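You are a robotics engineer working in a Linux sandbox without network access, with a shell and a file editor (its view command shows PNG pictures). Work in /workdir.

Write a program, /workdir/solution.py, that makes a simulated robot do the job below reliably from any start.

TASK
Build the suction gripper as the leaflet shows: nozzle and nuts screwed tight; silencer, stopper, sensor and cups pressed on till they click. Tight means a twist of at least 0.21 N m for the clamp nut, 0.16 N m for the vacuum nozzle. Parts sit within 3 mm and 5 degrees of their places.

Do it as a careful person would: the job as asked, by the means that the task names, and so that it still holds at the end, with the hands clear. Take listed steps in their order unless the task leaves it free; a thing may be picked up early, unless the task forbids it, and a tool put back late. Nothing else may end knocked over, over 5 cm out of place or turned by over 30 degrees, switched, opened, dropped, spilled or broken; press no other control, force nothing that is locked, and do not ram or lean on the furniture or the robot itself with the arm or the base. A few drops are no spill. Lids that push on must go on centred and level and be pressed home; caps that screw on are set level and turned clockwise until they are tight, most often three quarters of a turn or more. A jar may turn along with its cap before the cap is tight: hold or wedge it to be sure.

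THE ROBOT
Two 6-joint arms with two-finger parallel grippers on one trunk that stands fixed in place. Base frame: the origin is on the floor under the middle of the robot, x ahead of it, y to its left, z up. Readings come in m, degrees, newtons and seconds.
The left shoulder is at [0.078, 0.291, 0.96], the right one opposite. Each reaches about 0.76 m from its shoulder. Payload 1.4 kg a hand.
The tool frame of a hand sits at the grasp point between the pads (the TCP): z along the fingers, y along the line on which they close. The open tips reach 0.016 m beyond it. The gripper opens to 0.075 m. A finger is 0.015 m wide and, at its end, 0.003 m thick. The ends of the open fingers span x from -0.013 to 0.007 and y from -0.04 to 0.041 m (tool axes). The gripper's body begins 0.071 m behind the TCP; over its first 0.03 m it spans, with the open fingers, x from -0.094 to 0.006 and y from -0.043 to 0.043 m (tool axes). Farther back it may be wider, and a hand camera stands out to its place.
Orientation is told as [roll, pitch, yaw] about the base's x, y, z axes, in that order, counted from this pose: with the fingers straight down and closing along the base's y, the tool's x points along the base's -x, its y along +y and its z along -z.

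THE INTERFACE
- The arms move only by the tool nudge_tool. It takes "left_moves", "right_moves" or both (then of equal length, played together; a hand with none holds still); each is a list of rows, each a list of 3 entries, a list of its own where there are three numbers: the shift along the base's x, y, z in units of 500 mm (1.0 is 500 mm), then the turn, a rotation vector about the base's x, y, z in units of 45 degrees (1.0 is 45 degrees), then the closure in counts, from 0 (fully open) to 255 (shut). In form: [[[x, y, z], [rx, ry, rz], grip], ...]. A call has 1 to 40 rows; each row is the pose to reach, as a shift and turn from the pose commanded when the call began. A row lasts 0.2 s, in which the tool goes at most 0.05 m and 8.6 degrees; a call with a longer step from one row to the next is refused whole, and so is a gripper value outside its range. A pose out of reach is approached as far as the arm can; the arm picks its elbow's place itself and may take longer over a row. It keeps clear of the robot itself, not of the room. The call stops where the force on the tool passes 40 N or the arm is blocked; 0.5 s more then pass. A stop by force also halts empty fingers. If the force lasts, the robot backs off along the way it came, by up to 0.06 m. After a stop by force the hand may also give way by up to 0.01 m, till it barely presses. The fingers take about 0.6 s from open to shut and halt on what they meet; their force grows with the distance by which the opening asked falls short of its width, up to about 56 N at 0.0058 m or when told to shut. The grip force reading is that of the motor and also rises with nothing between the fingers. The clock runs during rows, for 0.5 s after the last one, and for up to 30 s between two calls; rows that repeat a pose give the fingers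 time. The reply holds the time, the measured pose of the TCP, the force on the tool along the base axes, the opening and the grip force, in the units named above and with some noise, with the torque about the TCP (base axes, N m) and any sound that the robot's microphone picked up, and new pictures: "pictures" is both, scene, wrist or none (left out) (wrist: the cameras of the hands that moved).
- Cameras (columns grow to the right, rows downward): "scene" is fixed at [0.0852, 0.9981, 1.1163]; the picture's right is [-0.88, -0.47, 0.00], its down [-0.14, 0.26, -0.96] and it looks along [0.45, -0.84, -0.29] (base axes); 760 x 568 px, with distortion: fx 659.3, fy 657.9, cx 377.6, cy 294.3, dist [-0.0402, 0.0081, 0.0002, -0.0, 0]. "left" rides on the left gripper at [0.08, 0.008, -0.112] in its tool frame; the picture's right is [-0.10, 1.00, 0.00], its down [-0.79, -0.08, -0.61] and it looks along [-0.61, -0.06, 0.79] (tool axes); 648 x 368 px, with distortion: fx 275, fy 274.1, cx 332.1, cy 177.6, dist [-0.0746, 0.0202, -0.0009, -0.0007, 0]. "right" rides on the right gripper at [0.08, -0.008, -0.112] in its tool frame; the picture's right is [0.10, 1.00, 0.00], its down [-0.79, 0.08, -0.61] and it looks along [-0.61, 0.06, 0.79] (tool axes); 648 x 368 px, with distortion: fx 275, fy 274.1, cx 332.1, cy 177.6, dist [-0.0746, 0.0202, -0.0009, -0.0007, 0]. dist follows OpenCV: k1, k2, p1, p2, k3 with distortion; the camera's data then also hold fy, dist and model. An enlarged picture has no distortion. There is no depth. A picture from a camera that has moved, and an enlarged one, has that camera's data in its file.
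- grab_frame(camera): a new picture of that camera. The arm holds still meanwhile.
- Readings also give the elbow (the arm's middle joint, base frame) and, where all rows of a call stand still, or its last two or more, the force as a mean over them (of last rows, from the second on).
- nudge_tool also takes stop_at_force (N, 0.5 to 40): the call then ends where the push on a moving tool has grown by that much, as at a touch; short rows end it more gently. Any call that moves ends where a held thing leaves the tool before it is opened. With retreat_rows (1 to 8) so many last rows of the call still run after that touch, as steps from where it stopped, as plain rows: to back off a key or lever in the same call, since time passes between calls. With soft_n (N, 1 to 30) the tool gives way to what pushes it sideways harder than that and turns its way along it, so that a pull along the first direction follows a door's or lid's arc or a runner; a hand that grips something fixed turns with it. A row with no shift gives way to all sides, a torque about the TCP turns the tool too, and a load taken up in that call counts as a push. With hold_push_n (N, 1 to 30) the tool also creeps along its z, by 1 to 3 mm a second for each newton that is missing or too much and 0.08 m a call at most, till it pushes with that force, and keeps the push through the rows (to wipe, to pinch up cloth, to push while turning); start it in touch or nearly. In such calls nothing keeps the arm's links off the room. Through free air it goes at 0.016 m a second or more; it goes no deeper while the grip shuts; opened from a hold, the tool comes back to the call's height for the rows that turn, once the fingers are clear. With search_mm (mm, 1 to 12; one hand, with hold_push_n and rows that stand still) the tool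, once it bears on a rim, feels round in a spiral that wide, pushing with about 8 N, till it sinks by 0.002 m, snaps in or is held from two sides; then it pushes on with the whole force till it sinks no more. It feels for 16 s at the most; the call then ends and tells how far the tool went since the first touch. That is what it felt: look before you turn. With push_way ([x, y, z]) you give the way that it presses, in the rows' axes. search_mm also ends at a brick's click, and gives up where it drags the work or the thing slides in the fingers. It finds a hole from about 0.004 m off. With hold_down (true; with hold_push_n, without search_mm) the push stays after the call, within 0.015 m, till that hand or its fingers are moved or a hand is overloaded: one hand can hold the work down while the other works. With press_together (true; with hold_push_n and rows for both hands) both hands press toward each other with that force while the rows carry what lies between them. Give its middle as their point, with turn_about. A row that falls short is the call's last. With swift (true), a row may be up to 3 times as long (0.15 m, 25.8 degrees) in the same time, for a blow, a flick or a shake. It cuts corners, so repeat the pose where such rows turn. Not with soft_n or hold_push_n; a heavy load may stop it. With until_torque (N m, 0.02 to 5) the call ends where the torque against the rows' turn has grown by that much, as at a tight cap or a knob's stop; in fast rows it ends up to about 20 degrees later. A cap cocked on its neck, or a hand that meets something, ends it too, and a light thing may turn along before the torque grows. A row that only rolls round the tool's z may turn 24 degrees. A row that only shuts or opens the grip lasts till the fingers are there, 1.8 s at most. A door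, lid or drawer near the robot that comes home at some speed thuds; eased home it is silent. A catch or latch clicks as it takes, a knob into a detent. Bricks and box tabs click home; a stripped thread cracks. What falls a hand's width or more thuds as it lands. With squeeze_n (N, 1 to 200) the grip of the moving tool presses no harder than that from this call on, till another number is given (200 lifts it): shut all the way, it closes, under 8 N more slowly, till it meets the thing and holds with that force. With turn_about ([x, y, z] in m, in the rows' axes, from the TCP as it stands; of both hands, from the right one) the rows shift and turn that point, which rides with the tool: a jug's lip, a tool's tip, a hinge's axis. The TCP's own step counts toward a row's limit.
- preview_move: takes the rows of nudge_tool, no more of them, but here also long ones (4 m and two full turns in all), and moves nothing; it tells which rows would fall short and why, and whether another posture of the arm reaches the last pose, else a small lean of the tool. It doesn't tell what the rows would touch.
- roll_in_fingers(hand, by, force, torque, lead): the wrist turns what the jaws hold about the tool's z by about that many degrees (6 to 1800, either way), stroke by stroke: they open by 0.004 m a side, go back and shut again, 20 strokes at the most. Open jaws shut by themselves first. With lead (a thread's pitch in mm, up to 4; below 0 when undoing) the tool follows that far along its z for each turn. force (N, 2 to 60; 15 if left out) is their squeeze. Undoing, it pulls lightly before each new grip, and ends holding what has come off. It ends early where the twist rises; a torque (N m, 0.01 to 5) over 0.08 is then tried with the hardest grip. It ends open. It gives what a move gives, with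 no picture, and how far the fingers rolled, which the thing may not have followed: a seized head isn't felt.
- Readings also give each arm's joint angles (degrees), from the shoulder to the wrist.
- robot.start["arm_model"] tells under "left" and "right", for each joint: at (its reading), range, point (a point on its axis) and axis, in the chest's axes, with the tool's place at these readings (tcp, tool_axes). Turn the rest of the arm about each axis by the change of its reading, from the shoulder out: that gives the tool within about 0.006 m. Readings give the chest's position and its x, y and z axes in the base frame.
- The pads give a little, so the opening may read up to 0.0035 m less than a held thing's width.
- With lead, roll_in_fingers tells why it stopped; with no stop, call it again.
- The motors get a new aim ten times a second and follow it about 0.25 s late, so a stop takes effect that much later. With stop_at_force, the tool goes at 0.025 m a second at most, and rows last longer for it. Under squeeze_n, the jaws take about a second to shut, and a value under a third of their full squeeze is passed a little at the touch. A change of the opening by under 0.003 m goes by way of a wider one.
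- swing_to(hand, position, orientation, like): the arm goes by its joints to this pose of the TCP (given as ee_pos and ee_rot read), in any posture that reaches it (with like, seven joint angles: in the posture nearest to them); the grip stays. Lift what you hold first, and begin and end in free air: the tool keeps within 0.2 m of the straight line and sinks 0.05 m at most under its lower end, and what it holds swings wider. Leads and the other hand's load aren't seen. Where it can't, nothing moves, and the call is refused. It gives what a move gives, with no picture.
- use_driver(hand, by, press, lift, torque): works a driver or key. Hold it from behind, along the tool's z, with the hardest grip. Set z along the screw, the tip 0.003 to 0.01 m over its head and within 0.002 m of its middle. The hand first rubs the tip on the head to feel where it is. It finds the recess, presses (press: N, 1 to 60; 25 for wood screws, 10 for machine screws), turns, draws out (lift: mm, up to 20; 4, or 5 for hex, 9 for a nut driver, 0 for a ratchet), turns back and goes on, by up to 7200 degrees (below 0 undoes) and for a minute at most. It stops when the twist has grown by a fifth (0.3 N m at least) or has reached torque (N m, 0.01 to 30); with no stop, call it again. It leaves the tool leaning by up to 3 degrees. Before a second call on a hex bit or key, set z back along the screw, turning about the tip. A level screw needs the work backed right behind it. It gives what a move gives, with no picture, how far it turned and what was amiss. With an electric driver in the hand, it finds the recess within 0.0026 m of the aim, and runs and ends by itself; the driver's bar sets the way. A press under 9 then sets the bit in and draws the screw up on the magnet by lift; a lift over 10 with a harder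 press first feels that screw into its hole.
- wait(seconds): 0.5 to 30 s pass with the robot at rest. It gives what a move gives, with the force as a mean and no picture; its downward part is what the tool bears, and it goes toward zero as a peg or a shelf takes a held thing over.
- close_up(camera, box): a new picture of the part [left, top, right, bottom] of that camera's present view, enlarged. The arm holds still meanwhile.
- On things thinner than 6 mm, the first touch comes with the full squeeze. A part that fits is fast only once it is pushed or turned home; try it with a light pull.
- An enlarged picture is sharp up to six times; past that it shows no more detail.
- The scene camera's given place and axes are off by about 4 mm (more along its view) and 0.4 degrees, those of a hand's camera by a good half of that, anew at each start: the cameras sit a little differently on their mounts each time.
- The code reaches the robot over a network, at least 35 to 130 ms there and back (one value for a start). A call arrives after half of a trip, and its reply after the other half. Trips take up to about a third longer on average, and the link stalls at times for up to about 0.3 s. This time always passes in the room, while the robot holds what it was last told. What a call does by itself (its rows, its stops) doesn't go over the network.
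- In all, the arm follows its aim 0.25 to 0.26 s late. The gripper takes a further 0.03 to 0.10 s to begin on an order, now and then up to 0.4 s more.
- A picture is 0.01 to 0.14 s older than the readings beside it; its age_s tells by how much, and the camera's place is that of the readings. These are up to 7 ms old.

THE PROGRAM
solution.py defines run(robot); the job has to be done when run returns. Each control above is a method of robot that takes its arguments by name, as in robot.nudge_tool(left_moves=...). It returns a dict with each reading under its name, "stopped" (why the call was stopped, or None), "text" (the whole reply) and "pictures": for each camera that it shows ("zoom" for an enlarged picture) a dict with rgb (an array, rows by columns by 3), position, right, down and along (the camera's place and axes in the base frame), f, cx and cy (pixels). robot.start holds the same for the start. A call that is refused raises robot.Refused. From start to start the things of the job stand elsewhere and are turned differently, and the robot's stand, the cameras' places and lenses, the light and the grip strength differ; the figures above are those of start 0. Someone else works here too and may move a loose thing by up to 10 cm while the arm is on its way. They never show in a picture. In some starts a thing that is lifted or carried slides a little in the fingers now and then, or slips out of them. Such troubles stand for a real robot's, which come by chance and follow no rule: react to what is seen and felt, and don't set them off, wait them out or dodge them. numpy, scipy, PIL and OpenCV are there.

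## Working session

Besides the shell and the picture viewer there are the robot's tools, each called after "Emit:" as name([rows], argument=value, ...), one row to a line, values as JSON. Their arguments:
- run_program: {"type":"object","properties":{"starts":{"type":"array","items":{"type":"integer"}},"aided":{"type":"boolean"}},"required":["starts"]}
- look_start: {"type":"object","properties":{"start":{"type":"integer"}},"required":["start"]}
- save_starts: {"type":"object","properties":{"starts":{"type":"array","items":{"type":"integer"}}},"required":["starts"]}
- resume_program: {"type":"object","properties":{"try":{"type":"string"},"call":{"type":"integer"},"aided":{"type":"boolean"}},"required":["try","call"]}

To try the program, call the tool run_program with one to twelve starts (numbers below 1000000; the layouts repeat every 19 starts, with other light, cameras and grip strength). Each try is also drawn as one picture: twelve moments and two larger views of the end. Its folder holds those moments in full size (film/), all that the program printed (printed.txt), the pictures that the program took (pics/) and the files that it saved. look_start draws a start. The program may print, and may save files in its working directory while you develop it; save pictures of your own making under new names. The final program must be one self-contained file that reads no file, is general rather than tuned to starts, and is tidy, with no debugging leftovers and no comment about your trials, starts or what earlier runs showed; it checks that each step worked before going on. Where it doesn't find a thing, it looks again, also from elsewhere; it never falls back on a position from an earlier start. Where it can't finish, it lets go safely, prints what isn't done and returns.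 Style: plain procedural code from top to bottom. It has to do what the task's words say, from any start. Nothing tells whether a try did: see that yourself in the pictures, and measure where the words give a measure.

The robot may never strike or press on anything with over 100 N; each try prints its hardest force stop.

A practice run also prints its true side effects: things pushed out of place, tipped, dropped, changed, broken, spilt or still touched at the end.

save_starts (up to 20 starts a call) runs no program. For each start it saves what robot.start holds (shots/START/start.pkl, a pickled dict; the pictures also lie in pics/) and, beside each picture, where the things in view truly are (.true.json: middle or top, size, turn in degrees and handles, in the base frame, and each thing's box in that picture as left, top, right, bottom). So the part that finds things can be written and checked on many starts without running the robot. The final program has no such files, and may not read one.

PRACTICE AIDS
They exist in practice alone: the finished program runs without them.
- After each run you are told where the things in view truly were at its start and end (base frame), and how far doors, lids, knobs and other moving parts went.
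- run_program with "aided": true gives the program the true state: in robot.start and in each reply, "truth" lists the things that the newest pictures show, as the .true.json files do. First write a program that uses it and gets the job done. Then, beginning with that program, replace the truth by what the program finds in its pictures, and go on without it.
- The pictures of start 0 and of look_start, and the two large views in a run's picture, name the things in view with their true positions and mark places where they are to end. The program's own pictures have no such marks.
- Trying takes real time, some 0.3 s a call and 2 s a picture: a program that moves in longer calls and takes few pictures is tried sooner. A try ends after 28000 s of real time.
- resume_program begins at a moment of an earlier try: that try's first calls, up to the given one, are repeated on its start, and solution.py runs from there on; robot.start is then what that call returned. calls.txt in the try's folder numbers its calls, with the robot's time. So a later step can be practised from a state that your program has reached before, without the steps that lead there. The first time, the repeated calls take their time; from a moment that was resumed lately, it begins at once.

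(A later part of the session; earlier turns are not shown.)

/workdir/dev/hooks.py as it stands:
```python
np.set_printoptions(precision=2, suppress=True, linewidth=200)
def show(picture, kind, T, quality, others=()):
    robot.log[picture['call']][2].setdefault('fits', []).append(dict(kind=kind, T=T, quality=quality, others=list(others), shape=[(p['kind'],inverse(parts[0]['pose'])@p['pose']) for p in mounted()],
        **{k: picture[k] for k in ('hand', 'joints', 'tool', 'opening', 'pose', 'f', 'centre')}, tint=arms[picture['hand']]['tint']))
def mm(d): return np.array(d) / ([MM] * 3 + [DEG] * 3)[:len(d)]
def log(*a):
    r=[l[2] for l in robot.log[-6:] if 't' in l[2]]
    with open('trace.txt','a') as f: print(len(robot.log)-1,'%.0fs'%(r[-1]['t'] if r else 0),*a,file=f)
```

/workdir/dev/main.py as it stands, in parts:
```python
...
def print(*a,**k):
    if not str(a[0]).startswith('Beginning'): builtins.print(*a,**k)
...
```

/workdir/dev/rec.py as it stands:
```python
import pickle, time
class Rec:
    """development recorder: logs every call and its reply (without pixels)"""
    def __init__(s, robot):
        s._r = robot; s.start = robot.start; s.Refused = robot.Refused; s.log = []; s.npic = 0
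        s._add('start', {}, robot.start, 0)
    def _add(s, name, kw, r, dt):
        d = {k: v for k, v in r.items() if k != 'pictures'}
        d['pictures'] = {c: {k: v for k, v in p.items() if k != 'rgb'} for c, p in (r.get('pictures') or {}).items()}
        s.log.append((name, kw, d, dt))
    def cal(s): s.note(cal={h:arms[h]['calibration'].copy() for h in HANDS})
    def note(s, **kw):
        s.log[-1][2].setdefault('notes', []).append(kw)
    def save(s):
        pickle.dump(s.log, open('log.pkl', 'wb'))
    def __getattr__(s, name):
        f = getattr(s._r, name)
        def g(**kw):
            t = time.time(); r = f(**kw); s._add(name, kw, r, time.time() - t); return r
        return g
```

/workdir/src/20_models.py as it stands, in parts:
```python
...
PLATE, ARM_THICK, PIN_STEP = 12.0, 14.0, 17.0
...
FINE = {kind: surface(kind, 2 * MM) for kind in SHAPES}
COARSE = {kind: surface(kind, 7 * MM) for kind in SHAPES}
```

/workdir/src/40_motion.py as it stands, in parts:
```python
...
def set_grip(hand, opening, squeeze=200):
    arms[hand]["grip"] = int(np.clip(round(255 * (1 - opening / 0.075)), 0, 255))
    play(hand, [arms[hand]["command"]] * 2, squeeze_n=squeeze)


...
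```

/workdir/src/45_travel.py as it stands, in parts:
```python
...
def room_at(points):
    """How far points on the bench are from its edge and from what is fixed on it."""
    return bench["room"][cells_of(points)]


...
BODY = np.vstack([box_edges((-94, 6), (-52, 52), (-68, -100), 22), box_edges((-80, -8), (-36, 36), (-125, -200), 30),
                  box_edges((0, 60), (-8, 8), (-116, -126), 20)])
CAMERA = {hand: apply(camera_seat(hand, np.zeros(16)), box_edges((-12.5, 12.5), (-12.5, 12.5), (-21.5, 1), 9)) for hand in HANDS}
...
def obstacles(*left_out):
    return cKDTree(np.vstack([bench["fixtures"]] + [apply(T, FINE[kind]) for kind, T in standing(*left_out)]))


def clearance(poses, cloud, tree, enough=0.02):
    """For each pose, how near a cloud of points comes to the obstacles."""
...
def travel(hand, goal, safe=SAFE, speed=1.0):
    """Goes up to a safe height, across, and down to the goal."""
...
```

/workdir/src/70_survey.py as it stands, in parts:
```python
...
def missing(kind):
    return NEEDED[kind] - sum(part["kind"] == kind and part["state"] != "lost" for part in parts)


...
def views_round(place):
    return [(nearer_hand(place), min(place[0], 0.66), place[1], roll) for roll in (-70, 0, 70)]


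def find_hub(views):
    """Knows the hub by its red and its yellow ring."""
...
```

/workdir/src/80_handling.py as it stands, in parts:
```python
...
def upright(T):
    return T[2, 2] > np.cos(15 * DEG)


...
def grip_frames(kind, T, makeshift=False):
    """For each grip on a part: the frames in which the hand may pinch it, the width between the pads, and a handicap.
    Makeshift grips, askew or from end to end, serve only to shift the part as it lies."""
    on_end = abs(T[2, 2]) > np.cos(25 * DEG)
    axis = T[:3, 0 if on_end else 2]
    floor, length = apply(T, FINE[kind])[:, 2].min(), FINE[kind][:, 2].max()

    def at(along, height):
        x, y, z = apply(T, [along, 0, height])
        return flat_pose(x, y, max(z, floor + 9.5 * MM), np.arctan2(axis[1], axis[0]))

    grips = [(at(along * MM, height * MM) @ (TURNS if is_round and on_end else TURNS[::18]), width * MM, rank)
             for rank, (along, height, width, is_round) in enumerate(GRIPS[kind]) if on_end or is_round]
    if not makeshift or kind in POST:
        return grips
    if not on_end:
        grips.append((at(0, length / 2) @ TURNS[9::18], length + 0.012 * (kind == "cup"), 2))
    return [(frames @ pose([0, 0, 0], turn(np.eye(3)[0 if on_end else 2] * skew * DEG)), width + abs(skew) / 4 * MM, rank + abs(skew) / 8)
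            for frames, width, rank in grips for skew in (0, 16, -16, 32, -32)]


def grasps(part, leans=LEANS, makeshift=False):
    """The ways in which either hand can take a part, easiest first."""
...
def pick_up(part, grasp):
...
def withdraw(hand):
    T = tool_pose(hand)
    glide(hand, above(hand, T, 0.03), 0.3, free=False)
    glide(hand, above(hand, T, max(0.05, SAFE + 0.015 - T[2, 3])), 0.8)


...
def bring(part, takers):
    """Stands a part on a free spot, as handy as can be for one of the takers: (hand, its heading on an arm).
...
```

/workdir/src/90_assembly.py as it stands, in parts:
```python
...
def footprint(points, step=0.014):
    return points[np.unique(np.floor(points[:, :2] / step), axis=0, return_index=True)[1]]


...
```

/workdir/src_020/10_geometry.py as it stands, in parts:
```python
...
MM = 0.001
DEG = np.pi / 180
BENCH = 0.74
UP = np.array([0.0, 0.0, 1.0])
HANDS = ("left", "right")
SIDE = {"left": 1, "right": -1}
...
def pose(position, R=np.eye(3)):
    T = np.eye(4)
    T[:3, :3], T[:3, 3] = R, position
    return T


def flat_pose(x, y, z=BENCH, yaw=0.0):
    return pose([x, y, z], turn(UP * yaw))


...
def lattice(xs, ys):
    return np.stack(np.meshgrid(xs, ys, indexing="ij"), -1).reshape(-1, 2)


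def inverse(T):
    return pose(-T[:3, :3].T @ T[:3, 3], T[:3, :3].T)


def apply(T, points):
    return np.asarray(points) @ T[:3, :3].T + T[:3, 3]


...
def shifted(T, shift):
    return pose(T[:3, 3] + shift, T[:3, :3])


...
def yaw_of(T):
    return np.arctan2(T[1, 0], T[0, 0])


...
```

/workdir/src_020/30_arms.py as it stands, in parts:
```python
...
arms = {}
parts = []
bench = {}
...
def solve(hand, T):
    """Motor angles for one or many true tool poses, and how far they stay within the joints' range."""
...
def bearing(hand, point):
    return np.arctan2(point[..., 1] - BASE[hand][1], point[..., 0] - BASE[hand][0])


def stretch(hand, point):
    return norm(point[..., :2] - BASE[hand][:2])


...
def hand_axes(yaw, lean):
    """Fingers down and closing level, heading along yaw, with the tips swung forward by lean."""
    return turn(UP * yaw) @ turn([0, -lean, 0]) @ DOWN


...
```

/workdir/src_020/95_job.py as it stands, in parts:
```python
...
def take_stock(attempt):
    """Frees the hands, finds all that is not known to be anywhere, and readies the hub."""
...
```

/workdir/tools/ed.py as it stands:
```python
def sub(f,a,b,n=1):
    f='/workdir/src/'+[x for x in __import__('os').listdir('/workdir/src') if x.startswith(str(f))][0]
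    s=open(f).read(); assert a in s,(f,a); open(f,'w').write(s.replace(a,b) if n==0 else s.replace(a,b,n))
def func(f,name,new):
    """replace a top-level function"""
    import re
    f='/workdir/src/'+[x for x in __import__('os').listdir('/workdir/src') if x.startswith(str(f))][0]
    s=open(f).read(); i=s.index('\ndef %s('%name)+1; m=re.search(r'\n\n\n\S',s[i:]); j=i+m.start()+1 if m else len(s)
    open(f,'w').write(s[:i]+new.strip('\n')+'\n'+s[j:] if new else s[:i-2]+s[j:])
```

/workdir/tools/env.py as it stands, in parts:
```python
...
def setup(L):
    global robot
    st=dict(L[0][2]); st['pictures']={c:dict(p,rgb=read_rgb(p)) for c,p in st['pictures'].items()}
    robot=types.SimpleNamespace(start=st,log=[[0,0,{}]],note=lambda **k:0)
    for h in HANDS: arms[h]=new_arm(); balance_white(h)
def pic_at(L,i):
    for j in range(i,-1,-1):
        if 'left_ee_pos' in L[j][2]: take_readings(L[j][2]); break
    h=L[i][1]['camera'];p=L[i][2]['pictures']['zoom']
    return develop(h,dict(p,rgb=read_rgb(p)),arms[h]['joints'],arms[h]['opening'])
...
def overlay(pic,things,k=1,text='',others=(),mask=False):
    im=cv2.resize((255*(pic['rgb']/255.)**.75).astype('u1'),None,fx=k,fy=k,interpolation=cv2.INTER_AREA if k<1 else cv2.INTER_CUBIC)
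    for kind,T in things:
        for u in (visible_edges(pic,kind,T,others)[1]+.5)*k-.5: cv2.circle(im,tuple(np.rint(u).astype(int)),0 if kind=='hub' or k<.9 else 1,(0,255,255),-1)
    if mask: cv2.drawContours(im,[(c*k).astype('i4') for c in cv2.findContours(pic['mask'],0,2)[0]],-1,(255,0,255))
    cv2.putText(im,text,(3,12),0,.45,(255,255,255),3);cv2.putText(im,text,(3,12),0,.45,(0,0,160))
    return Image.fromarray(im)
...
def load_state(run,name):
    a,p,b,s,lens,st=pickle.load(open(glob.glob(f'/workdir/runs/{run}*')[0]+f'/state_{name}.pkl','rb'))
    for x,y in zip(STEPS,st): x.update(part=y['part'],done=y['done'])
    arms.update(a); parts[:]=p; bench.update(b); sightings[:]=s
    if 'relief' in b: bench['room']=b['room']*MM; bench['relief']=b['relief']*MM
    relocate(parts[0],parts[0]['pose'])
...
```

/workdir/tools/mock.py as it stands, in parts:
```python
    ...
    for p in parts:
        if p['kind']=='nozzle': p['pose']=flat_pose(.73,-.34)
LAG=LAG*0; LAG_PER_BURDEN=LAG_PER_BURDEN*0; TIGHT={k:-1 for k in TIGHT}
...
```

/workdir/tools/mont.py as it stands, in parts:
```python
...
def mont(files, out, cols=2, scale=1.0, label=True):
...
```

```bash
cd /workdir; cat > /tmp/e.py <<'EOF'
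import sys; sys.path.insert(0,'/workdir/tools')
from ed import sub,func
sub('80','floor, length = apply(T, FINE[kind])[:, 2].min(), FINE[kind][:, 2].max()','floor, length = max(lowest(kind, T), BENCH), FINE[kind][:, 2].max()')
sub('80','def pinch(','''def lowest(kind, T):
    return apply(T, FINE[kind])[:, 2].min()


def pinch(''')
sub('80','''    if upright(T):
        T = flat_pose(*T[:2, 3], BENCH + PLATE * MM * (T[2, 3] > BENCH + 8 * MM), yaw_of(T))
''','''    T = flat_pose(*T[:3, 3], yaw_of(T)) if upright(T) else T
    raised_by = lowest(kind, T) - BENCH
    T = shifted(T, UP * (PLATE * MM * (raised_by > 8 * MM) - raised_by))
''')
sub('80','next(grip_frames(kind, rest))','grip_frames(kind, rest)[0]')
EOF
python3 /tmp/e.py; sed -i "s/flat_pose(.73,-.34)/flat_pose(.803,-.344)/" tools/mock.py; (python3 tools/mock.py 020_start35 11 2>&1 | head -7 > /tmp/o1 & python3 tools/mock.py 017 survey 2>&1 | grep -v Beginn | head -12 > /tmp/o2; wait; cat /tmp/o1 /tmp/o2)
```

```text
  0 stand [0.4 0.1] -98 cost 0.0 []
  4 bring stopper to [ 0.46 -0.47] yaw -40 tilt 90 cost 63.2
  4 pick stopper [ 0.73 -0.35  0.75] {'hand': 'right', 'lean': 46, 'rank': 4.0} 10.9
 10 bring stopper to [ 0.45 -0.48] yaw 40 tilt 90 cost 43.3
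 10 pick stopper [ 0.46 -0.47  0.75] {'hand': 'right', 'lean': 0, 'rank': 0.0} 1.3
 16 bring stopper to [ 0.45 -0.48] yaw 40 tilt 90 cost 41.9
 16 pick stopper [ 0.45 -0.48  0.75] {'hand': 'right', 'lean': 0, 'rank': 0.0} 0.6
  0 stand [0.44 0.24] -99 cost 6.9 ['long', 'nut', 'nut', 'nut']
  4 bring long to [0.46 0.42] yaw 20 tilt 0 cost 2.5
  4 pick long [0.38 0.21 0.74] {'hand': 'left', 'lean': 0, 'rank': 0} 0.6
 10 bring nut to [0.4  0.58] yaw 40 tilt 0 cost 2.7
 10 pick nut [0.41 0.31 0.74] {'hand': 'left', 'lean': 0, 'rank': 0} 0.6
 19 bring nut to [ 0.38 -0.06] yaw 20 tilt 0 cost 3.7
 19 pick nut [0.46 0.13 0.74] {'hand': 'left', 'lean': 0, 'rank': 0} 0.6
 28 bring nut to [0.44 0.52] yaw 60 tilt 0 cost 4.0
 28 pick nut [0.48 0.07 0.74] {'hand': 'left', 'lean': 0, 'rank': 0} 0.6
 29 pick hub [0.62 0.08 0.74] {'hand': 'left', 'lean': None, 'rank': None} -18.0
 30 stand [0.44 0.24] -99 cost 0.0 []
 31 TROUBLE no hand can take the nozzle
```

```bash
cd /workdir; cat > /tmp/e.py <<'EOF'
import sys; sys.path.insert(0,'/workdir/tools')
from ed import sub,func
sub('80','''grip_frames(kind, rest)[0]
            holds = np.array([frame''','''grip_frames(kind, places[0] @ rest)[0]
            holds = inverse(places[0]) @ np.array([frame''')
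EOF
python3 /tmp/e.py; python3 tools/mock.py 020_start35 11 2>&1 | head -7 > /tmp/o1 & cat > /tmp/pre.py <<'EOF'
part=[p for p in parts if p['kind']=='nozzle'][0]; tree=obstacles(part)
f=bench['fixtures']; m=(abs(f[:,1]+.3)<.1)&(f[:,0]>.55)&(f[:,0]<.78); print(f[m].min(0),f[m].max(0)); m=(abs(f[:,1]+.34)<.05)&(f[:,0]>.78); print(f[m].min(0))
print(arms['right']['calibration'][:9]/DEG)
for fr,w,r in grip_frames('nozzle',part['pose'],True)[5:]:
  for l in range(56,70,2):
    P=fr@pinch(l); q,room=solve('right',P); k=room.argmax(); c=apply(P[k],CAMERA['right'])
    if room[k]>-.1: print(r,l,q[k]/DEG,'%.1f'%(room[k]/DEG),c[c[:,2].argmin()]/MM,clearance(P[k:k+1],CAMERA['right'],tree)/MM,apply(P[k],BODY)[:,2].min().round(3)); break
sys.exit()
EOF
PRE="exec(open('/tmp/pre.py').read())" python3 tools/mock.py 017 survey; wait; cat /tmp/o1
```

```text
[ 0.65 -0.4   0.75] [ 0.78 -0.2   0.76]
[ 0.86 -0.39  0.75]
[-0.37 -0.39  0.56 -1.45  2.48  3.33  0.01 -0.02 -0.04]
1.0 68 [-3.86 89.71 27.78 -5.06  1.44 -1.74] 3.8 [ 641.55 -341.81  717.05] [1.25] 0.756
3.0 66 [ -1.98  90.41  25.79  -2.45 -12.28 -24.96] 1.8 [ 646.87 -299.52  720.13] [1.72] 0.759
3.0 66 [-3.27 89.93 26.87 -3.26  3.64 16.7 ] 2.9 [ 644.07 -380.88  723.64] [1.34] 0.759
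5.0 60 [ -3.25  90.1   26.07  -0.39 -10.96 -43.15] 2.1 [ 655.84 -269.07  733.08] [1.08] 0.765
5.0 60 [-2.   90.48 25.32 -0.23  2.38 34.76] 1.3 [ 650.24 -410.05  742.15] [1.91] 0.765
2.0 66 [-3.83 91.48 20.29  2.67  1.36 -1.62] -3.7 [ 640.08 -341.81  731.72] [1.78] 0.77
4.0 66 [ -1.98  88.53  27.59  -2.37 -12.28 -24.96] 3.6 [ 646.87 -299.52  729.13] [1.66] 0.768
4.0 64 [-3.06 91.98 18.92  4.52  2.75 16.8 ] -5.1 [ 642.54 -379.56  738.12] [0.92] 0.772
6.0 58 [ -3.64  91.67  19.45   6.19  -9.32 -43.18] -4.5 [ 653.79 -271.42  746.97] [0.23] 0.776
6.0 60 [-2.   88.6  27.14 -0.16  2.38 34.76] 3.1 [ 650.24 -410.05  751.15] [1.49] 0.774
  0 stand [0.4 0.1] -98 cost 0.0 []
  6 bring stopper to [ 0.36 -0.47] yaw -40 tilt 90 cost 25.5
  6 pick stopper [ 0.73 -0.35  0.75] {'hand': 'right', 'lean': 46, 'rank': 4.0} 10.9
  8 bring stopper to [ 0.38 -0.48] yaw -20 tilt 0 cost 9.9
  8 pick stopper [ 0.36 -0.47  0.75] {'hand': 'right', 'lean': -36, 'rank': 0} 4.6
  8 pick stopper [ 0.38 -0.48  0.74] {'hand': 'right', 'lean': 21, 'rank': 0} 2.7
  9 pick sensor [ 0.37 -0.33  0.74] {'hand': 'right', 'lean': 0, 'rank': 0} 0.6
```

```bash
cd /workdir; sed -i 's/(0, 16, -16, 32, -32)/(0, 18, -18, 36, -36)/' src/80_handling.py; python3 tools/mock.py 017 survey 2>&1 | grep -v Beginn | sed -n 12,16p > /tmp/o1 & cat > /tmp/a.py <<'EOF'
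exec(open('/workdir/tools/env.py').read())
L=load_log('020_start23'); setup(L); load_state('020_start23','survey'); ims=[]
for i in range(186,222):
    if L[i][0]=='close_up':
        p=pic_at(L,i); F=L[i][2].get('fits'); print(i,L[i][1]['camera'],[round(f['quality'],2) for f in F] if F else '',end='; ')
        if len(ims)<6: ims.append(overlay(p,[(f['kind'],f['T']) for f in F or []][-1:],.6,str(i)))
mont(ims,'/tmp/m2.png',3)
EOF
python3 /tmp/a.py; grep -n "def measure_hub" -A16 src/60_calibration.py; wait; cat /tmp/o1
```

```text
189 left ; 190 left [np.float64(0.24), np.float64(0.29)]; 191 left [np.float64(0.28), np.float64(0.29)]; 193 left ; 195 left ; 196 left [np.float64(0.28), np.float64(0.28)]; 197 left [np.float64(0.31), np.float64(0.33)]; 199 left ; 201 left ; 203 left ; 207 right ; 209 right ; 210 right [np.float64(0.28), np.float64(0.28)]; 212 right ; 214 right ; 216 right ; 218 right ; 221 left ; 63:def measure_hub(hand, T, rough):
64-    """A picture, the hub's pose by that picture alone, and the fit; rough as long as the arm is not yet calibrated."""
65-    picture = snap(hand, T[:3, 3], 0.24 if rough else 0.2)
66-    guesses = [T @ flat_pose(0, 0, z, yaw * DEG) for z in (-0.02, 0, 0.02) for yaw in (-8, 0, 8) if rough or z == yaw == 0]
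67-    T, _ = locate(picture, "assembly", guesses, 0.06 if rough else 0.025, height=0.03, tilt=6 * DEG)
68-    T, quality = refine(picture, "assembly", T, T, [0.03] * 3 + [0.1] * 3)
69-    show(picture, "assembly", T, quality)  #dbg
70-    return picture, T, quality
71-
72-
73-def sight_hub(hand, rough):
74-    hub = parts[0]
75-    picture, T, quality = measure_hub(hand, hub["pose"], rough)
76-    if quality > 0.62:
77-        sightings.append(dict(hand=hand, joints=picture["joints"], seen=as_seen(picture, T), stand=len(bench["stands"]) - 1))
78-        calibrate()
79-        x, y, yaw = bench["stands"][-1]
 29 bring nozzle to [0.42 0.12] yaw 0 tilt 0 cost 41.3
 29 pick nozzle [ 0.8  -0.34  0.74] {'hand': 'right', 'lean': 62, 'rank': 6.5} 18.0
 31 pick nozzle [0.42 0.12 0.74] {'hand': 'left', 'lean': 0, 'rank': 0} 0.9
 31 pick long [0.46 0.42 0.74] {'hand': 'left', 'lean': 0, 'rank': 0} 0.6
 35 bring long to [0.46 0.46] yaw -100 tilt 0 cost 17.3
```

View /tmp/m2.png

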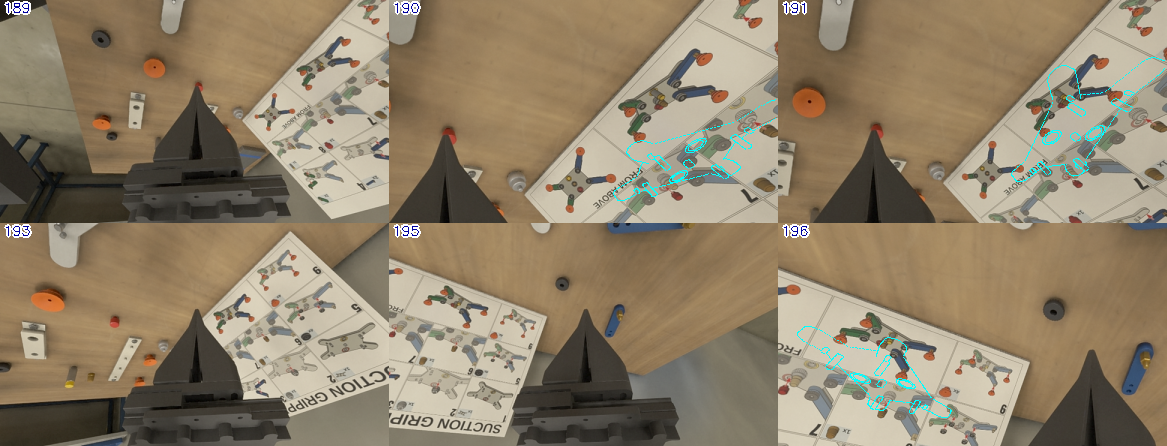

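```bash
cd /workdir; sed -i 's/sight_hub/look_round_seat/' src/90_assembly.py; cat > /tmp/e.py <<'EOF'
import sys; sys.path.insert(0,'/workdir/tools')
from ed import sub,func
sub('95','find_hub(tour))','find_hub((views_round(hub["pose"][:3, 3]) if bench["stands"] else []) + tour))')
EOF
python3 /tmp/e.py; cat dev/main.py; cat tools/build.py; cat src/*.py | grep -o "^def [a-z_]*" | sort | uniq -d
```

```text
import traceback, builtins
def print(*a,**k):
    if not str(a[0]).startswith('Beginning'): builtins.print(*a,**k)
_run,_wake=run,wake_up
def wake_up():
    if not STATE: return _wake()
    import base64,zlib
    a,p,b,s,lens,st=pickle.loads(zlib.decompress(base64.b64decode(STATE)))
    for x,y in zip(STEPS,st): x.update(part=y['part'],done=y['done'])
    arms.update(a); parts[:]=p; bench.update(b); sightings[:]=s
    bench['room']=bench['room']*MM; bench['relief']=bench['relief']*MM
    relocate(parts[0],parts[0]['pose'])
    robot.start=dict(robot.start,pictures={h:dict(lens[h],rgb=np.zeros((368,648,3),'u1')) for h in HANDS})
    take_readings(robot.wait(seconds=0.5))
def checkpoint(name):
    take_readings(robot.wait(seconds=0.5))
    lens={h:{k:v for k,v in robot.start['pictures'][h].items() if k!='rgb'} for h in HANDS}
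    b=dict(bench,**{k:np.clip(np.rint(bench[k]/MM),0,255).astype('u1') for k in ('room','relief')})
    pickle.dump((arms,parts,b,sightings,lens,STEPS),open('state_%s.pkl'%name,'wb'))
    log('== checkpoint',name)
    if name==STOP: raise KeyboardInterrupt
def run(r):
    global robot
    robot=Rec(r)
    try: _run(robot)
    except KeyboardInterrupt: pass
    except Exception:
        log(traceback.format_exc()); print("CRASH",traceback.format_exc()[-100:])
    finally:
        robot.save(); log('end',open_steps())
        print('troubles',open('trace.txt').read().count('TROUBLE'))
# build.py final | build.py [dev files] [state.pkl] [stop=NAME]
import sys, glob, base64, zlib
src=''.join(open(f).read() for f in sorted(glob.glob('/workdir/src/*.py')))
A=sys.argv[1:]
if A==['final']:
    out=''.join(l for l in src.splitlines(True) if not l.rstrip().endswith('#dbg'))
else:
    st=[f for f in A if f.endswith('.pkl')]; stop=[f[5:] for f in A if f.startswith('stop=')]
    out=src+'\n'+''.join(open('/workdir/'+f).read() for f in ['dev/rec.py','dev/hooks.py','dev/main.py']+[f for f in A if f.endswith('.py')])
    out+='\nSTOP=%r\nSTATE=%r\n'%(stop[0] if stop else None,base64.b64encode(zlib.compress(open(st[0],'rb').read())) if st else None)
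open('/workdir/solution.py','w').write(out); compile(out,'solution.py','exec')
```

```bash
cd /workdir; cat > dev/drops.py <<'EOF'
def set_up_hub(): bench['reserved']=apply(parts[0]['pose'],footprint(COARSE['hub']))[:,:2]
ALL=[(h,a) for h in HANDS for a in (0,np.pi)]
def right_it(kind):
    for n in range(5):
        try:
            take_stock(0)
            bad=[p for p in parts if p['kind']==kind and (not upright(p['pose']) or min(stretch(h,p['pose'][:3,3]) for h in HANDS)>.69)]
            if not bad: log('RIGHTED',kind,'missing',missing(kind)); return
            bring(bad[0],ALL)
        except Trouble as t: log('TROUBLE',t)
def build():
    take_stock(0)
    far=[p for p in parts if min(stretch(h,p['pose'][:3,3]) for h in HANDS)>.72]
    if far: return right_it(far[0]['kind'])
    for kind in (['nut','stopper','short','sensor'] if parts[0]['pose'][0,3]>.5 else ['silencer','nozzle','nut','cup']):
        best=None
        for p in parts:
            if p['kind']==kind:
                for g in grasps(p,(-36,-30,-20,0)):
                    if best is None or g['lean']<best[1]['lean']: best=(p,g)
        if not best: continue
        p,g=best; h=g['hand']
        try:
            pick_up(p,g); withdraw(h)
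            tree=obstacles(p); S=np.c_[lattice(np.arange(.46,.6,.02),SIDE[h]*np.arange(.1,.5,.02))]; S=np.c_[S,np.full(len(S),BENCH)]
            s=S[np.minimum(tree.query(S)[0],room_at(S)).argmax()]
            travel(h,pose(s+UP*.085,hand_axes(bearing(h,s),80*DEG)),BENCH+.06)
            set_grip(h,.07); arms[h]['load']=None; p.update(state='lost',pose=flat_pose(*s)); log('DROPPED',kind,s)
        except Trouble as t: log('TROUBLE',t)
        right_it(kind)
EOF
python3 tools/build.py dev/drops.py
```

```text
(no output)
```

Emit:
run_program(starts=[32,23,27])

```text
start 32: the program ran to its end; ended at 426 s after 193 calls; force stops 0; side effects: none; picture: runs/021_start32/film.png
truly, at the start (base frame, m): hub plate middle [0.615, 0.083, 0.759], turned -99.0 degrees; long arm middle [0.737, 0.369, 0.76], turned -136.0 degrees; long arm middle [0.424, 0.212, 0.76], turned 0.0 degrees; short arm middle [0.61, 0.328, 0.76], turned -58.0 degrees; short arm middle [0.384, 0.044, 0.76], turned 70.0 degrees; clamp nut middle [0.48, 0.071, 0.747], turned 111.0 degrees; suction cup middle [0.417, -0.131, 0.753], turned 58.0 degrees; clamp nut middle [0.412, 0.304, 0.747], turned -126.0 degrees; suction cup middle [0.428, -0.428, 0.753], turned -179.0 degrees; clamp nut middle [0.455, 0.124, 0.747], turned 106.0 degrees; suction cup middle [0.476, -0.347, 0.755], turned 175.0 degrees; clamp nut middle [0.545, -0.234, 0.747], turned 1.0 degrees; suction cup middle [0.383, -0.262, 0.753], turned 165.0 degrees; vacuum nozzle middle [0.803, -0.344, 0.757], turned 101.0 degrees; silencer middle [0.564, -0.372, 0.752], turned 79.0 degrees; sheet sensor middle [0.572, -0.172, 0.769], turned -76.0 degrees
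truly, at the end (base frame, m): hub plate middle [0.615, 0.083, 0.759], turned -99.0 degrees; long arm middle [0.737, 0.369, 0.76], turned -136.0 degrees; long arm middle [0.424, 0.212, 0.76], turned 0.0 degrees; short arm middle [0.61, 0.328, 0.76], turned -58.0 degrees; short arm middle [0.384, 0.044, 0.76], turned 70.0 degrees; clamp nut middle [0.48, 0.071, 0.747], turned 111.0 degrees; suction cup middle [0.417, -0.131, 0.753], turned 58.0 degrees; clamp nut middle [0.412, 0.304, 0.747], turned -126.0 degrees; suction cup middle [0.428, -0.428, 0.753], turned -179.0 degrees; clamp nut middle [0.455, 0.124, 0.747], turned 106.0 degrees; suction cup middle [0.476, -0.347, 0.755], turned 175.0 degrees; clamp nut middle [0.545, -0.234, 0.747], turned 1.0 degrees; suction cup middle [0.383, -0.262, 0.753], turned 165.0 degrees; vacuum nozzle middle [0.811, -0.344, 0.757], turned 107.0 degrees; silencer middle [0.564, -0.372, 0.752], turned 79.0 degrees; sheet sensor middle [0.572, -0.172, 0.769], turned -76.0 degrees
Not done: nozzle, long, long, short, short, nut, nut, nut, nut, silencer, stopper, sensor, cup, cup, cup, cup
troubles 5

start 23: the program ran to its end; ended at 300 s after 135 calls; force stops 0; side effects: none; picture: runs/021_start23/film.png
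truly, at the start (base frame, m): hub plate middle [0.567, 0.177, 0.759], turned 8.0 degrees; long arm middle [0.712, 0.494, 0.76], turned -166.0 degrees; long arm middle [0.489, 0.424, 0.76], turned 117.0 degrees; short arm middle [0.365, 0.349, 0.76], turned 82.0 degrees; short arm middle [0.348, 0.547, 0.76], turned 99.0 degrees; clamp nut middle [0.404, 0.44, 0.747], turned -133.0 degrees; suction cup middle [0.68, -0.136, 0.753], turned -15.0 degrees; clamp nut middle [0.649, 0.336, 0.747], turned 38.0 degrees; suction cup middle [0.447, 0.034, 0.753], turned -178.0 degrees; clamp nut middle [0.361, -0.227, 0.747], turned 42.0 degrees; suction cup middle [0.344, -0.156, 0.753], turned -19.0 degrees; clamp nut middle [0.353, 0.164, 0.747], turned 174.0 degrees; suction cup middle [0.7, -0.297, 0.753], turned 147.0 degrees; vacuum nozzle middle [0.689, -0.055, 0.757], turned -45.0 degrees; silencer middle [0.54, -0.271, 0.752], turned 131.0 degrees; sheet sensor middle [0.493, -0.227, 0.769], turned -145.0 degrees
truly, at the end (base frame, m): hub plate middle [0.567, 0.177, 0.759], turned 8.0 degrees; long arm middle [0.439, 0.289, 0.76], turned -140.0 degrees; long arm middle [0.489, 0.424, 0.76], turned 117.0 degrees; short arm middle [0.365, 0.349, 0.76], turned 82.0 degrees; short arm middle [0.348, 0.547, 0.76], turned 99.0 degrees; clamp nut middle [0.404, 0.44, 0.747], turned -133.0 degrees; suction cup middle [0.68, -0.136, 0.753], turned -15.0 degrees; clamp nut middle [0.649, 0.336, 0.747], turned 38.0 degrees; suction cup middle [0.447, 0.034, 0.753], turned -178.0 degrees; clamp nut middle [0.361, -0.227, 0.747], turned 42.0 degrees; suction cup middle [0.344, -0.156, 0.753], turned -19.0 degrees; clamp nut middle [0.353, 0.164, 0.747], turned 174.0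 degrees; suction cup middle [0.7, -0.297, 0.753], turned 147.0 degrees; vacuum nozzle middle [0.689, -0.055, 0.757], turned -45.0 degrees; silencer middle [0.54, -0.271, 0.752], turned 131.0 degrees; sheet sensor middle [0.493, -0.227, 0.769], turned -145.0 degrees
Not done: nozzle, long, long, short, short, nut, nut, nut, nut, silencer, stopper, sensor, cup, cup, cup, cup
troubles 0

start 27: the program ran to its end; ended at 738 s after 354 calls; force stops 0; side effects: none; picture: runs/021_start27/film.png
truly, at the start (base frame, m): hub plate middle [0.407, 0.048, 0.759], turned -88.0 degrees; long arm middle [0.497, 0.291, 0.76], turned 21.0 degrees; long arm middle [0.394, 0.407, 0.76], turned -103.0 degrees; short arm middle [0.296, 0.35, 0.76], turned -133.0 degrees; short arm middle [0.327, 0.22, 0.76], turned 148.0 degrees; clamp nut middle [0.618, 0.152, 0.747], turned -56.0 degrees; suction cup middle [0.354, -0.112, 0.753], turned -166.0 degrees; clamp nut middle [0.262, 0.085, 0.747], turned 46.0 degrees; suction cup middle [0.412, -0.358, 0.753], turned 151.0 degrees; clamp nut middle [0.278, -0.032, 0.747], turned -41.0 degrees; suction cup middle [0.586, -0.246, 0.753], turned -111.0 degrees; clamp nut middle [0.422, -0.158, 0.747], turned 0.0 degrees; suction cup middle [0.246, -0.195, 0.753], turned -25.0 degrees; vacuum nozzle middle [0.586, -0.048, 0.757], turned -51.0 degrees; silencer middle [0.563, 0.024, 0.752], turned -40.0 degrees; sheet sensor middle [0.534, -0.113, 0.769], turned -27.0 degrees
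truly, at the end (base frame, m): hub plate middle [0.407, 0.048, 0.759], turned -88.0 degrees; long arm middle [0.497, 0.291, 0.76], turned 21.0 degrees; long arm middle [0.394, 0.407, 0.76], turned -103.0 degrees; short arm middle [0.296, 0.35, 0.76], turned -133.0 degrees; short arm middle [0.327, 0.22, 0.76], turned 148.0 degrees; clamp nut middle [0.618, 0.152, 0.747], turned -56.0 degrees; suction cup middle [0.354, -0.112, 0.753], turned -166.0 degrees; clamp nut middle [0.382, 0.552, 0.747], turned 100.0 degrees; suction cup middle [0.425, -0.407, 0.753], turned 53.0 degrees; clamp nut middle [0.278, -0.032, 0.747], turned -41.0 degrees; suction cup middle [0.586, -0.246, 0.753], turned -111.0 degrees; clamp nut middle [0.422, -0.158, 0.747], turned 0.0 degrees; suction cup middle [0.246, -0.195, 0.753], turned -25.0 degrees; vacuum nozzle middle [0.368, -0.49, 0.757], turned 67.0 degrees; silencer middle [0.326, 0.467, 0.752], turned -30.0 degrees; sheet sensor middle [0.534, -0.113, 0.769], turned -27.0 degrees
Not done: nozzle, long, long, short, short, nut, nut, nut, nut, silencer, stopper, sensor, cup, cup, cup, cup
troubles 1
```

```bash
cd /workdir; for s in 32 23 27; do echo "-- $s"; sed -n '/checkpoint survey/,$p' runs/021_start$s/trace.txt | grep -v "patches\|missing {\|checkpoint" | { [ $s = 27 ] && grep -v "seen.* 0\.[6-9]\|width" || cat; } | uniq -f2 | cut -d' ' -f1,3- | sed "s/'hand': //;s/'//g" | cut -c1-84 | head -64; done; grep -h "  try" runs/021_start*/trace.txt | sed 's/.*try \([a-z]*\) .*\] /\1 /' | awk '{a[$1]=a[$1]" "$2($3?"t"$4:"")} END{for(k in a) print k,a[k]}'
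```

```text
-- 32
117 bring nozzle to [ 0.4  -0.56] yaw -80 tilt 0 cost 43.4
117 pick nozzle [ 0.8  -0.34  0.74] {right, lean: 62, rank: 6.5} 20.6
120   seen nozzle 0.88 [ 1.42 -4.27 -3.3   0.    0.02 -4.53]
122   seen nozzle 0.24 [-0.64  0.58  0.9  -0.02 -0.01 -0.  ]
124   seen nozzle 0.85 [-2.4   4.88 -2.76 -0.08 -0.03  3.34]
128   width 0.0 [ 0.23  0.11  0.24 -0.09 -0.12  0.24]
130 TROUBLE the nozzle is not between the fingers
142   try nozzle [ 0.45 -0.24  0.76] 0.45 tilt 179
144   try nozzle [ 0.64 -0.24  0.76] 0.39 tilt 86
146   try nozzle [ 0.63 -0.44  0.76] 0.36 tilt 91
148   try nozzle [ 0.45 -0.33  0.76] 0.49 tilt 87
150   try nozzle [ 0.79 -0.64  0.76] 0.10 tilt 90
152   try nozzle [ 0.47 -0.28  0.76] 0.30 tilt 179
154   try nozzle [ 0.65 -0.34  0.76] 0.30 
156   try nozzle [ 0.41 -0.65  0.76] 0.09 tilt 180
158   try nozzle [ 0.33 -0.45  0.76] 0.42 tilt 77
160   try nozzle [ 0.55 -0.2   0.76] 0.17 tilt 87
162   try nozzle [ 0.51 -0.65  0.76] 0.29 tilt 92
191   try nozzle [ 0.82 -0.34  0.76] 0.88 
192 TROUBLE no hand can take the nozzle
193 end [nozzle, long, long, short, short, nut, nut, nut, nut, silencer, stopper, se
-- 23
109 bring long to [0.48 0.32] yaw -140 tilt 0 cost 16.3
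109 pick long [0.76 0.5  0.74] {left, lean: 48, rank: 1} 6.4
113 adrift left [-0.07 -0.89  4.02 -1.23 -0.09 -0.13] [17.31 75.31 25.8  31.84 -3.29
114   seen long 0.94 [ 1.3  -2.32 -0.62 -0.03  0.08 -0.39]
116   seen long 0.74 [ 0.33 -0.54 -0.48  0.01 -0.02  0.04]
123   width 25.0 [ 0.41  0.82 -0.52 -0.03 -0.63 -0.12]
127   in hand 0.66 [ 0.25  0.87  0.29  0.21  0.18 -0.71]
134   seen long 0.96 [ 0.98 -0.92  0.24  0.   -0.   -0.65]
134 RIGHTED long missing 0
135 end [nozzle, long, long, short, short, nut, nut, nut, nut, silencer, stopper, se
-- 27
109 pick silencer [0.57 0.01 0.74] {left, lean: -36, rank: 1} 9.9
125 DROPPED silencer [0.58 0.48 0.74]
137   try silencer [0.69 0.52 0.75] 0.65 tilt 95
137 bring silencer to [0.34 0.46] yaw -80 tilt 0 cost 13.6
137 pick silencer [0.71 0.52 0.75] {left, lean: 52, rank: 0} 5.8
140   seen silencer 0.16 [-3.37 -0.48 -0.03 -0.16  0.16  8.85]
145   seen silencer 0.46 [-0.38 -1.68 -3.21  0.2  -0.63 -0.18]
150   in hand 0.78 [ 0.69  0.37  0.99 -0.17  2.76 -0.61]
157 RIGHTED silencer missing 0
157 pick nozzle [ 0.59 -0.06  0.74] {right, lean: -36, rank: 2} 9.5
175 DROPPED nozzle [ 0.58 -0.48  0.74]
188   try nozzle [ 0.33 -0.2   0.76] 0.34 tilt 179
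190   try nozzle [ 0.36 -0.08  0.76] 0.52 tilt 179
192   try nozzle [ 0.65 -0.51  0.76] 0.80 tilt 93
192 bring nozzle to [ 0.3  -0.44] yaw 100 tilt 93 cost 12.4
192 pick nozzle [ 0.65 -0.51  0.75] {right, lean: 35, rank: 0.0} 4.2
197 TROUBLE out of the right arms reach
199 bring nozzle to [ 0.32 -0.42] yaw 100 tilt 95 cost 12.3
199 pick nozzle [ 0.65 -0.51  0.75] {right, lean: 35, rank: 0.0} 4.1
214   in hand 0.74 [-0.77 -0.19  3.72 -0.15 -1.32 -0.73]
221 bring nozzle to [ 0.36 -0.5 ] yaw -40 tilt 0 cost 10.6
221 pick nozzle [ 0.32 -0.42  0.76] {right, lean: -40, rank: 0} 4.8
232   in hand 0.77 [-0.31  0.04  0.4  -0.02 -0.9   0.09]
239 RIGHTED nozzle missing 0
239 pick nut [0.27 0.08 0.74] {left, lean: -36, rank: 0} 7.5
257 DROPPED nut [0.58 0.48 0.74]
269   try nut [0.52 0.46 0.75] 0.84 tilt 91
269 bring nut to [0.4  0.54] yaw -60 tilt 0 cost 13.2
269 pick nut [0.53 0.46 0.75] {left, lean: 48, rank: 0} 5.7
279   in hand 0.92 [0.33 0.04 1.19 0.02 1.63 0.08]
286 RIGHTED nut missing 0
286 pick cup [ 0.41 -0.37  0.74] {right, lean: -36, rank: 0} 5.1
305 DROPPED cup [ 0.58 -0.48  0.74]
317   try cup [ 0.64 -0.5   0.76] 0.93 tilt 63
317 bring cup to [ 0.31 -0.41] yaw 40 tilt 63 cost 12.3
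317 pick cup [ 0.63 -0.5   0.75] {right, lean: 35, rank: 0.0} 4.1
329   in hand 0.93 [-0.74  0.2   0.74  0.01  0.12  0.15]
336 bring cup to [ 0.42 -0.42] yaw -20 tilt 0 cost 4.6
336 pick cup [ 0.31 -0.41  0.75] {right, lean: -10, rank: 0} 1.8
346   in hand 0.88 [-0.36 -0.04  0.43  0.03 -0.64 -0.17]
353 RIGHTED cup missing 0
354 end [nozzle, long, long, short, short, nut, nut, nut, nut, silencer, stopper, se
nut  0.91 0.87 0.86 0.89 0.84 0.85 0.85 0.76 0.84t91 0.93 0.90 0.87 0.88
stopper  0.85 0.75 0.87
short  0.78 0.71 0.72 0.77 0.69 0.83
long  0.79 0.77 0.68 0.75 0.50 0.83 0.54t92 0.52t92 0.30 0.33
sensor  0.65 0.68 0.72
cup  0.91 0.95 0.90 0.90 0.95 0.95 0.94 0.85 0.93t63 0.94 0.95 0.95 0.97t69
silencer  0.79 0.75 0.65t95 0.86
nozzle  0.85 0.83 0.34t179 0.52t179 0.80t93 0.87 0.45t179 0.39t86 0.36t91 0.49t87 0.10t90 0.30t179 0.30 0.09t180 0.42t77 0.17t87 0.29t92 0.88
```

```bash
cd /workdir && ls && wc -l src/*.py
```

```text
dev
pics
runs
shots
solution.py
src
src_019
src_020
start0
tools
   89 src/10_geometry.py
  153 src/20_models.py
  116 src/30_arms.py
  153 src/40_motion.py
  129 src/45_travel.py
  239 src/50_vision.py
  102 src/60_calibration.py
  159 src/70_survey.py
  280 src/80_handling.py
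  390 src/90_assembly.py
   95 src/95_job.py
 1905 total
```

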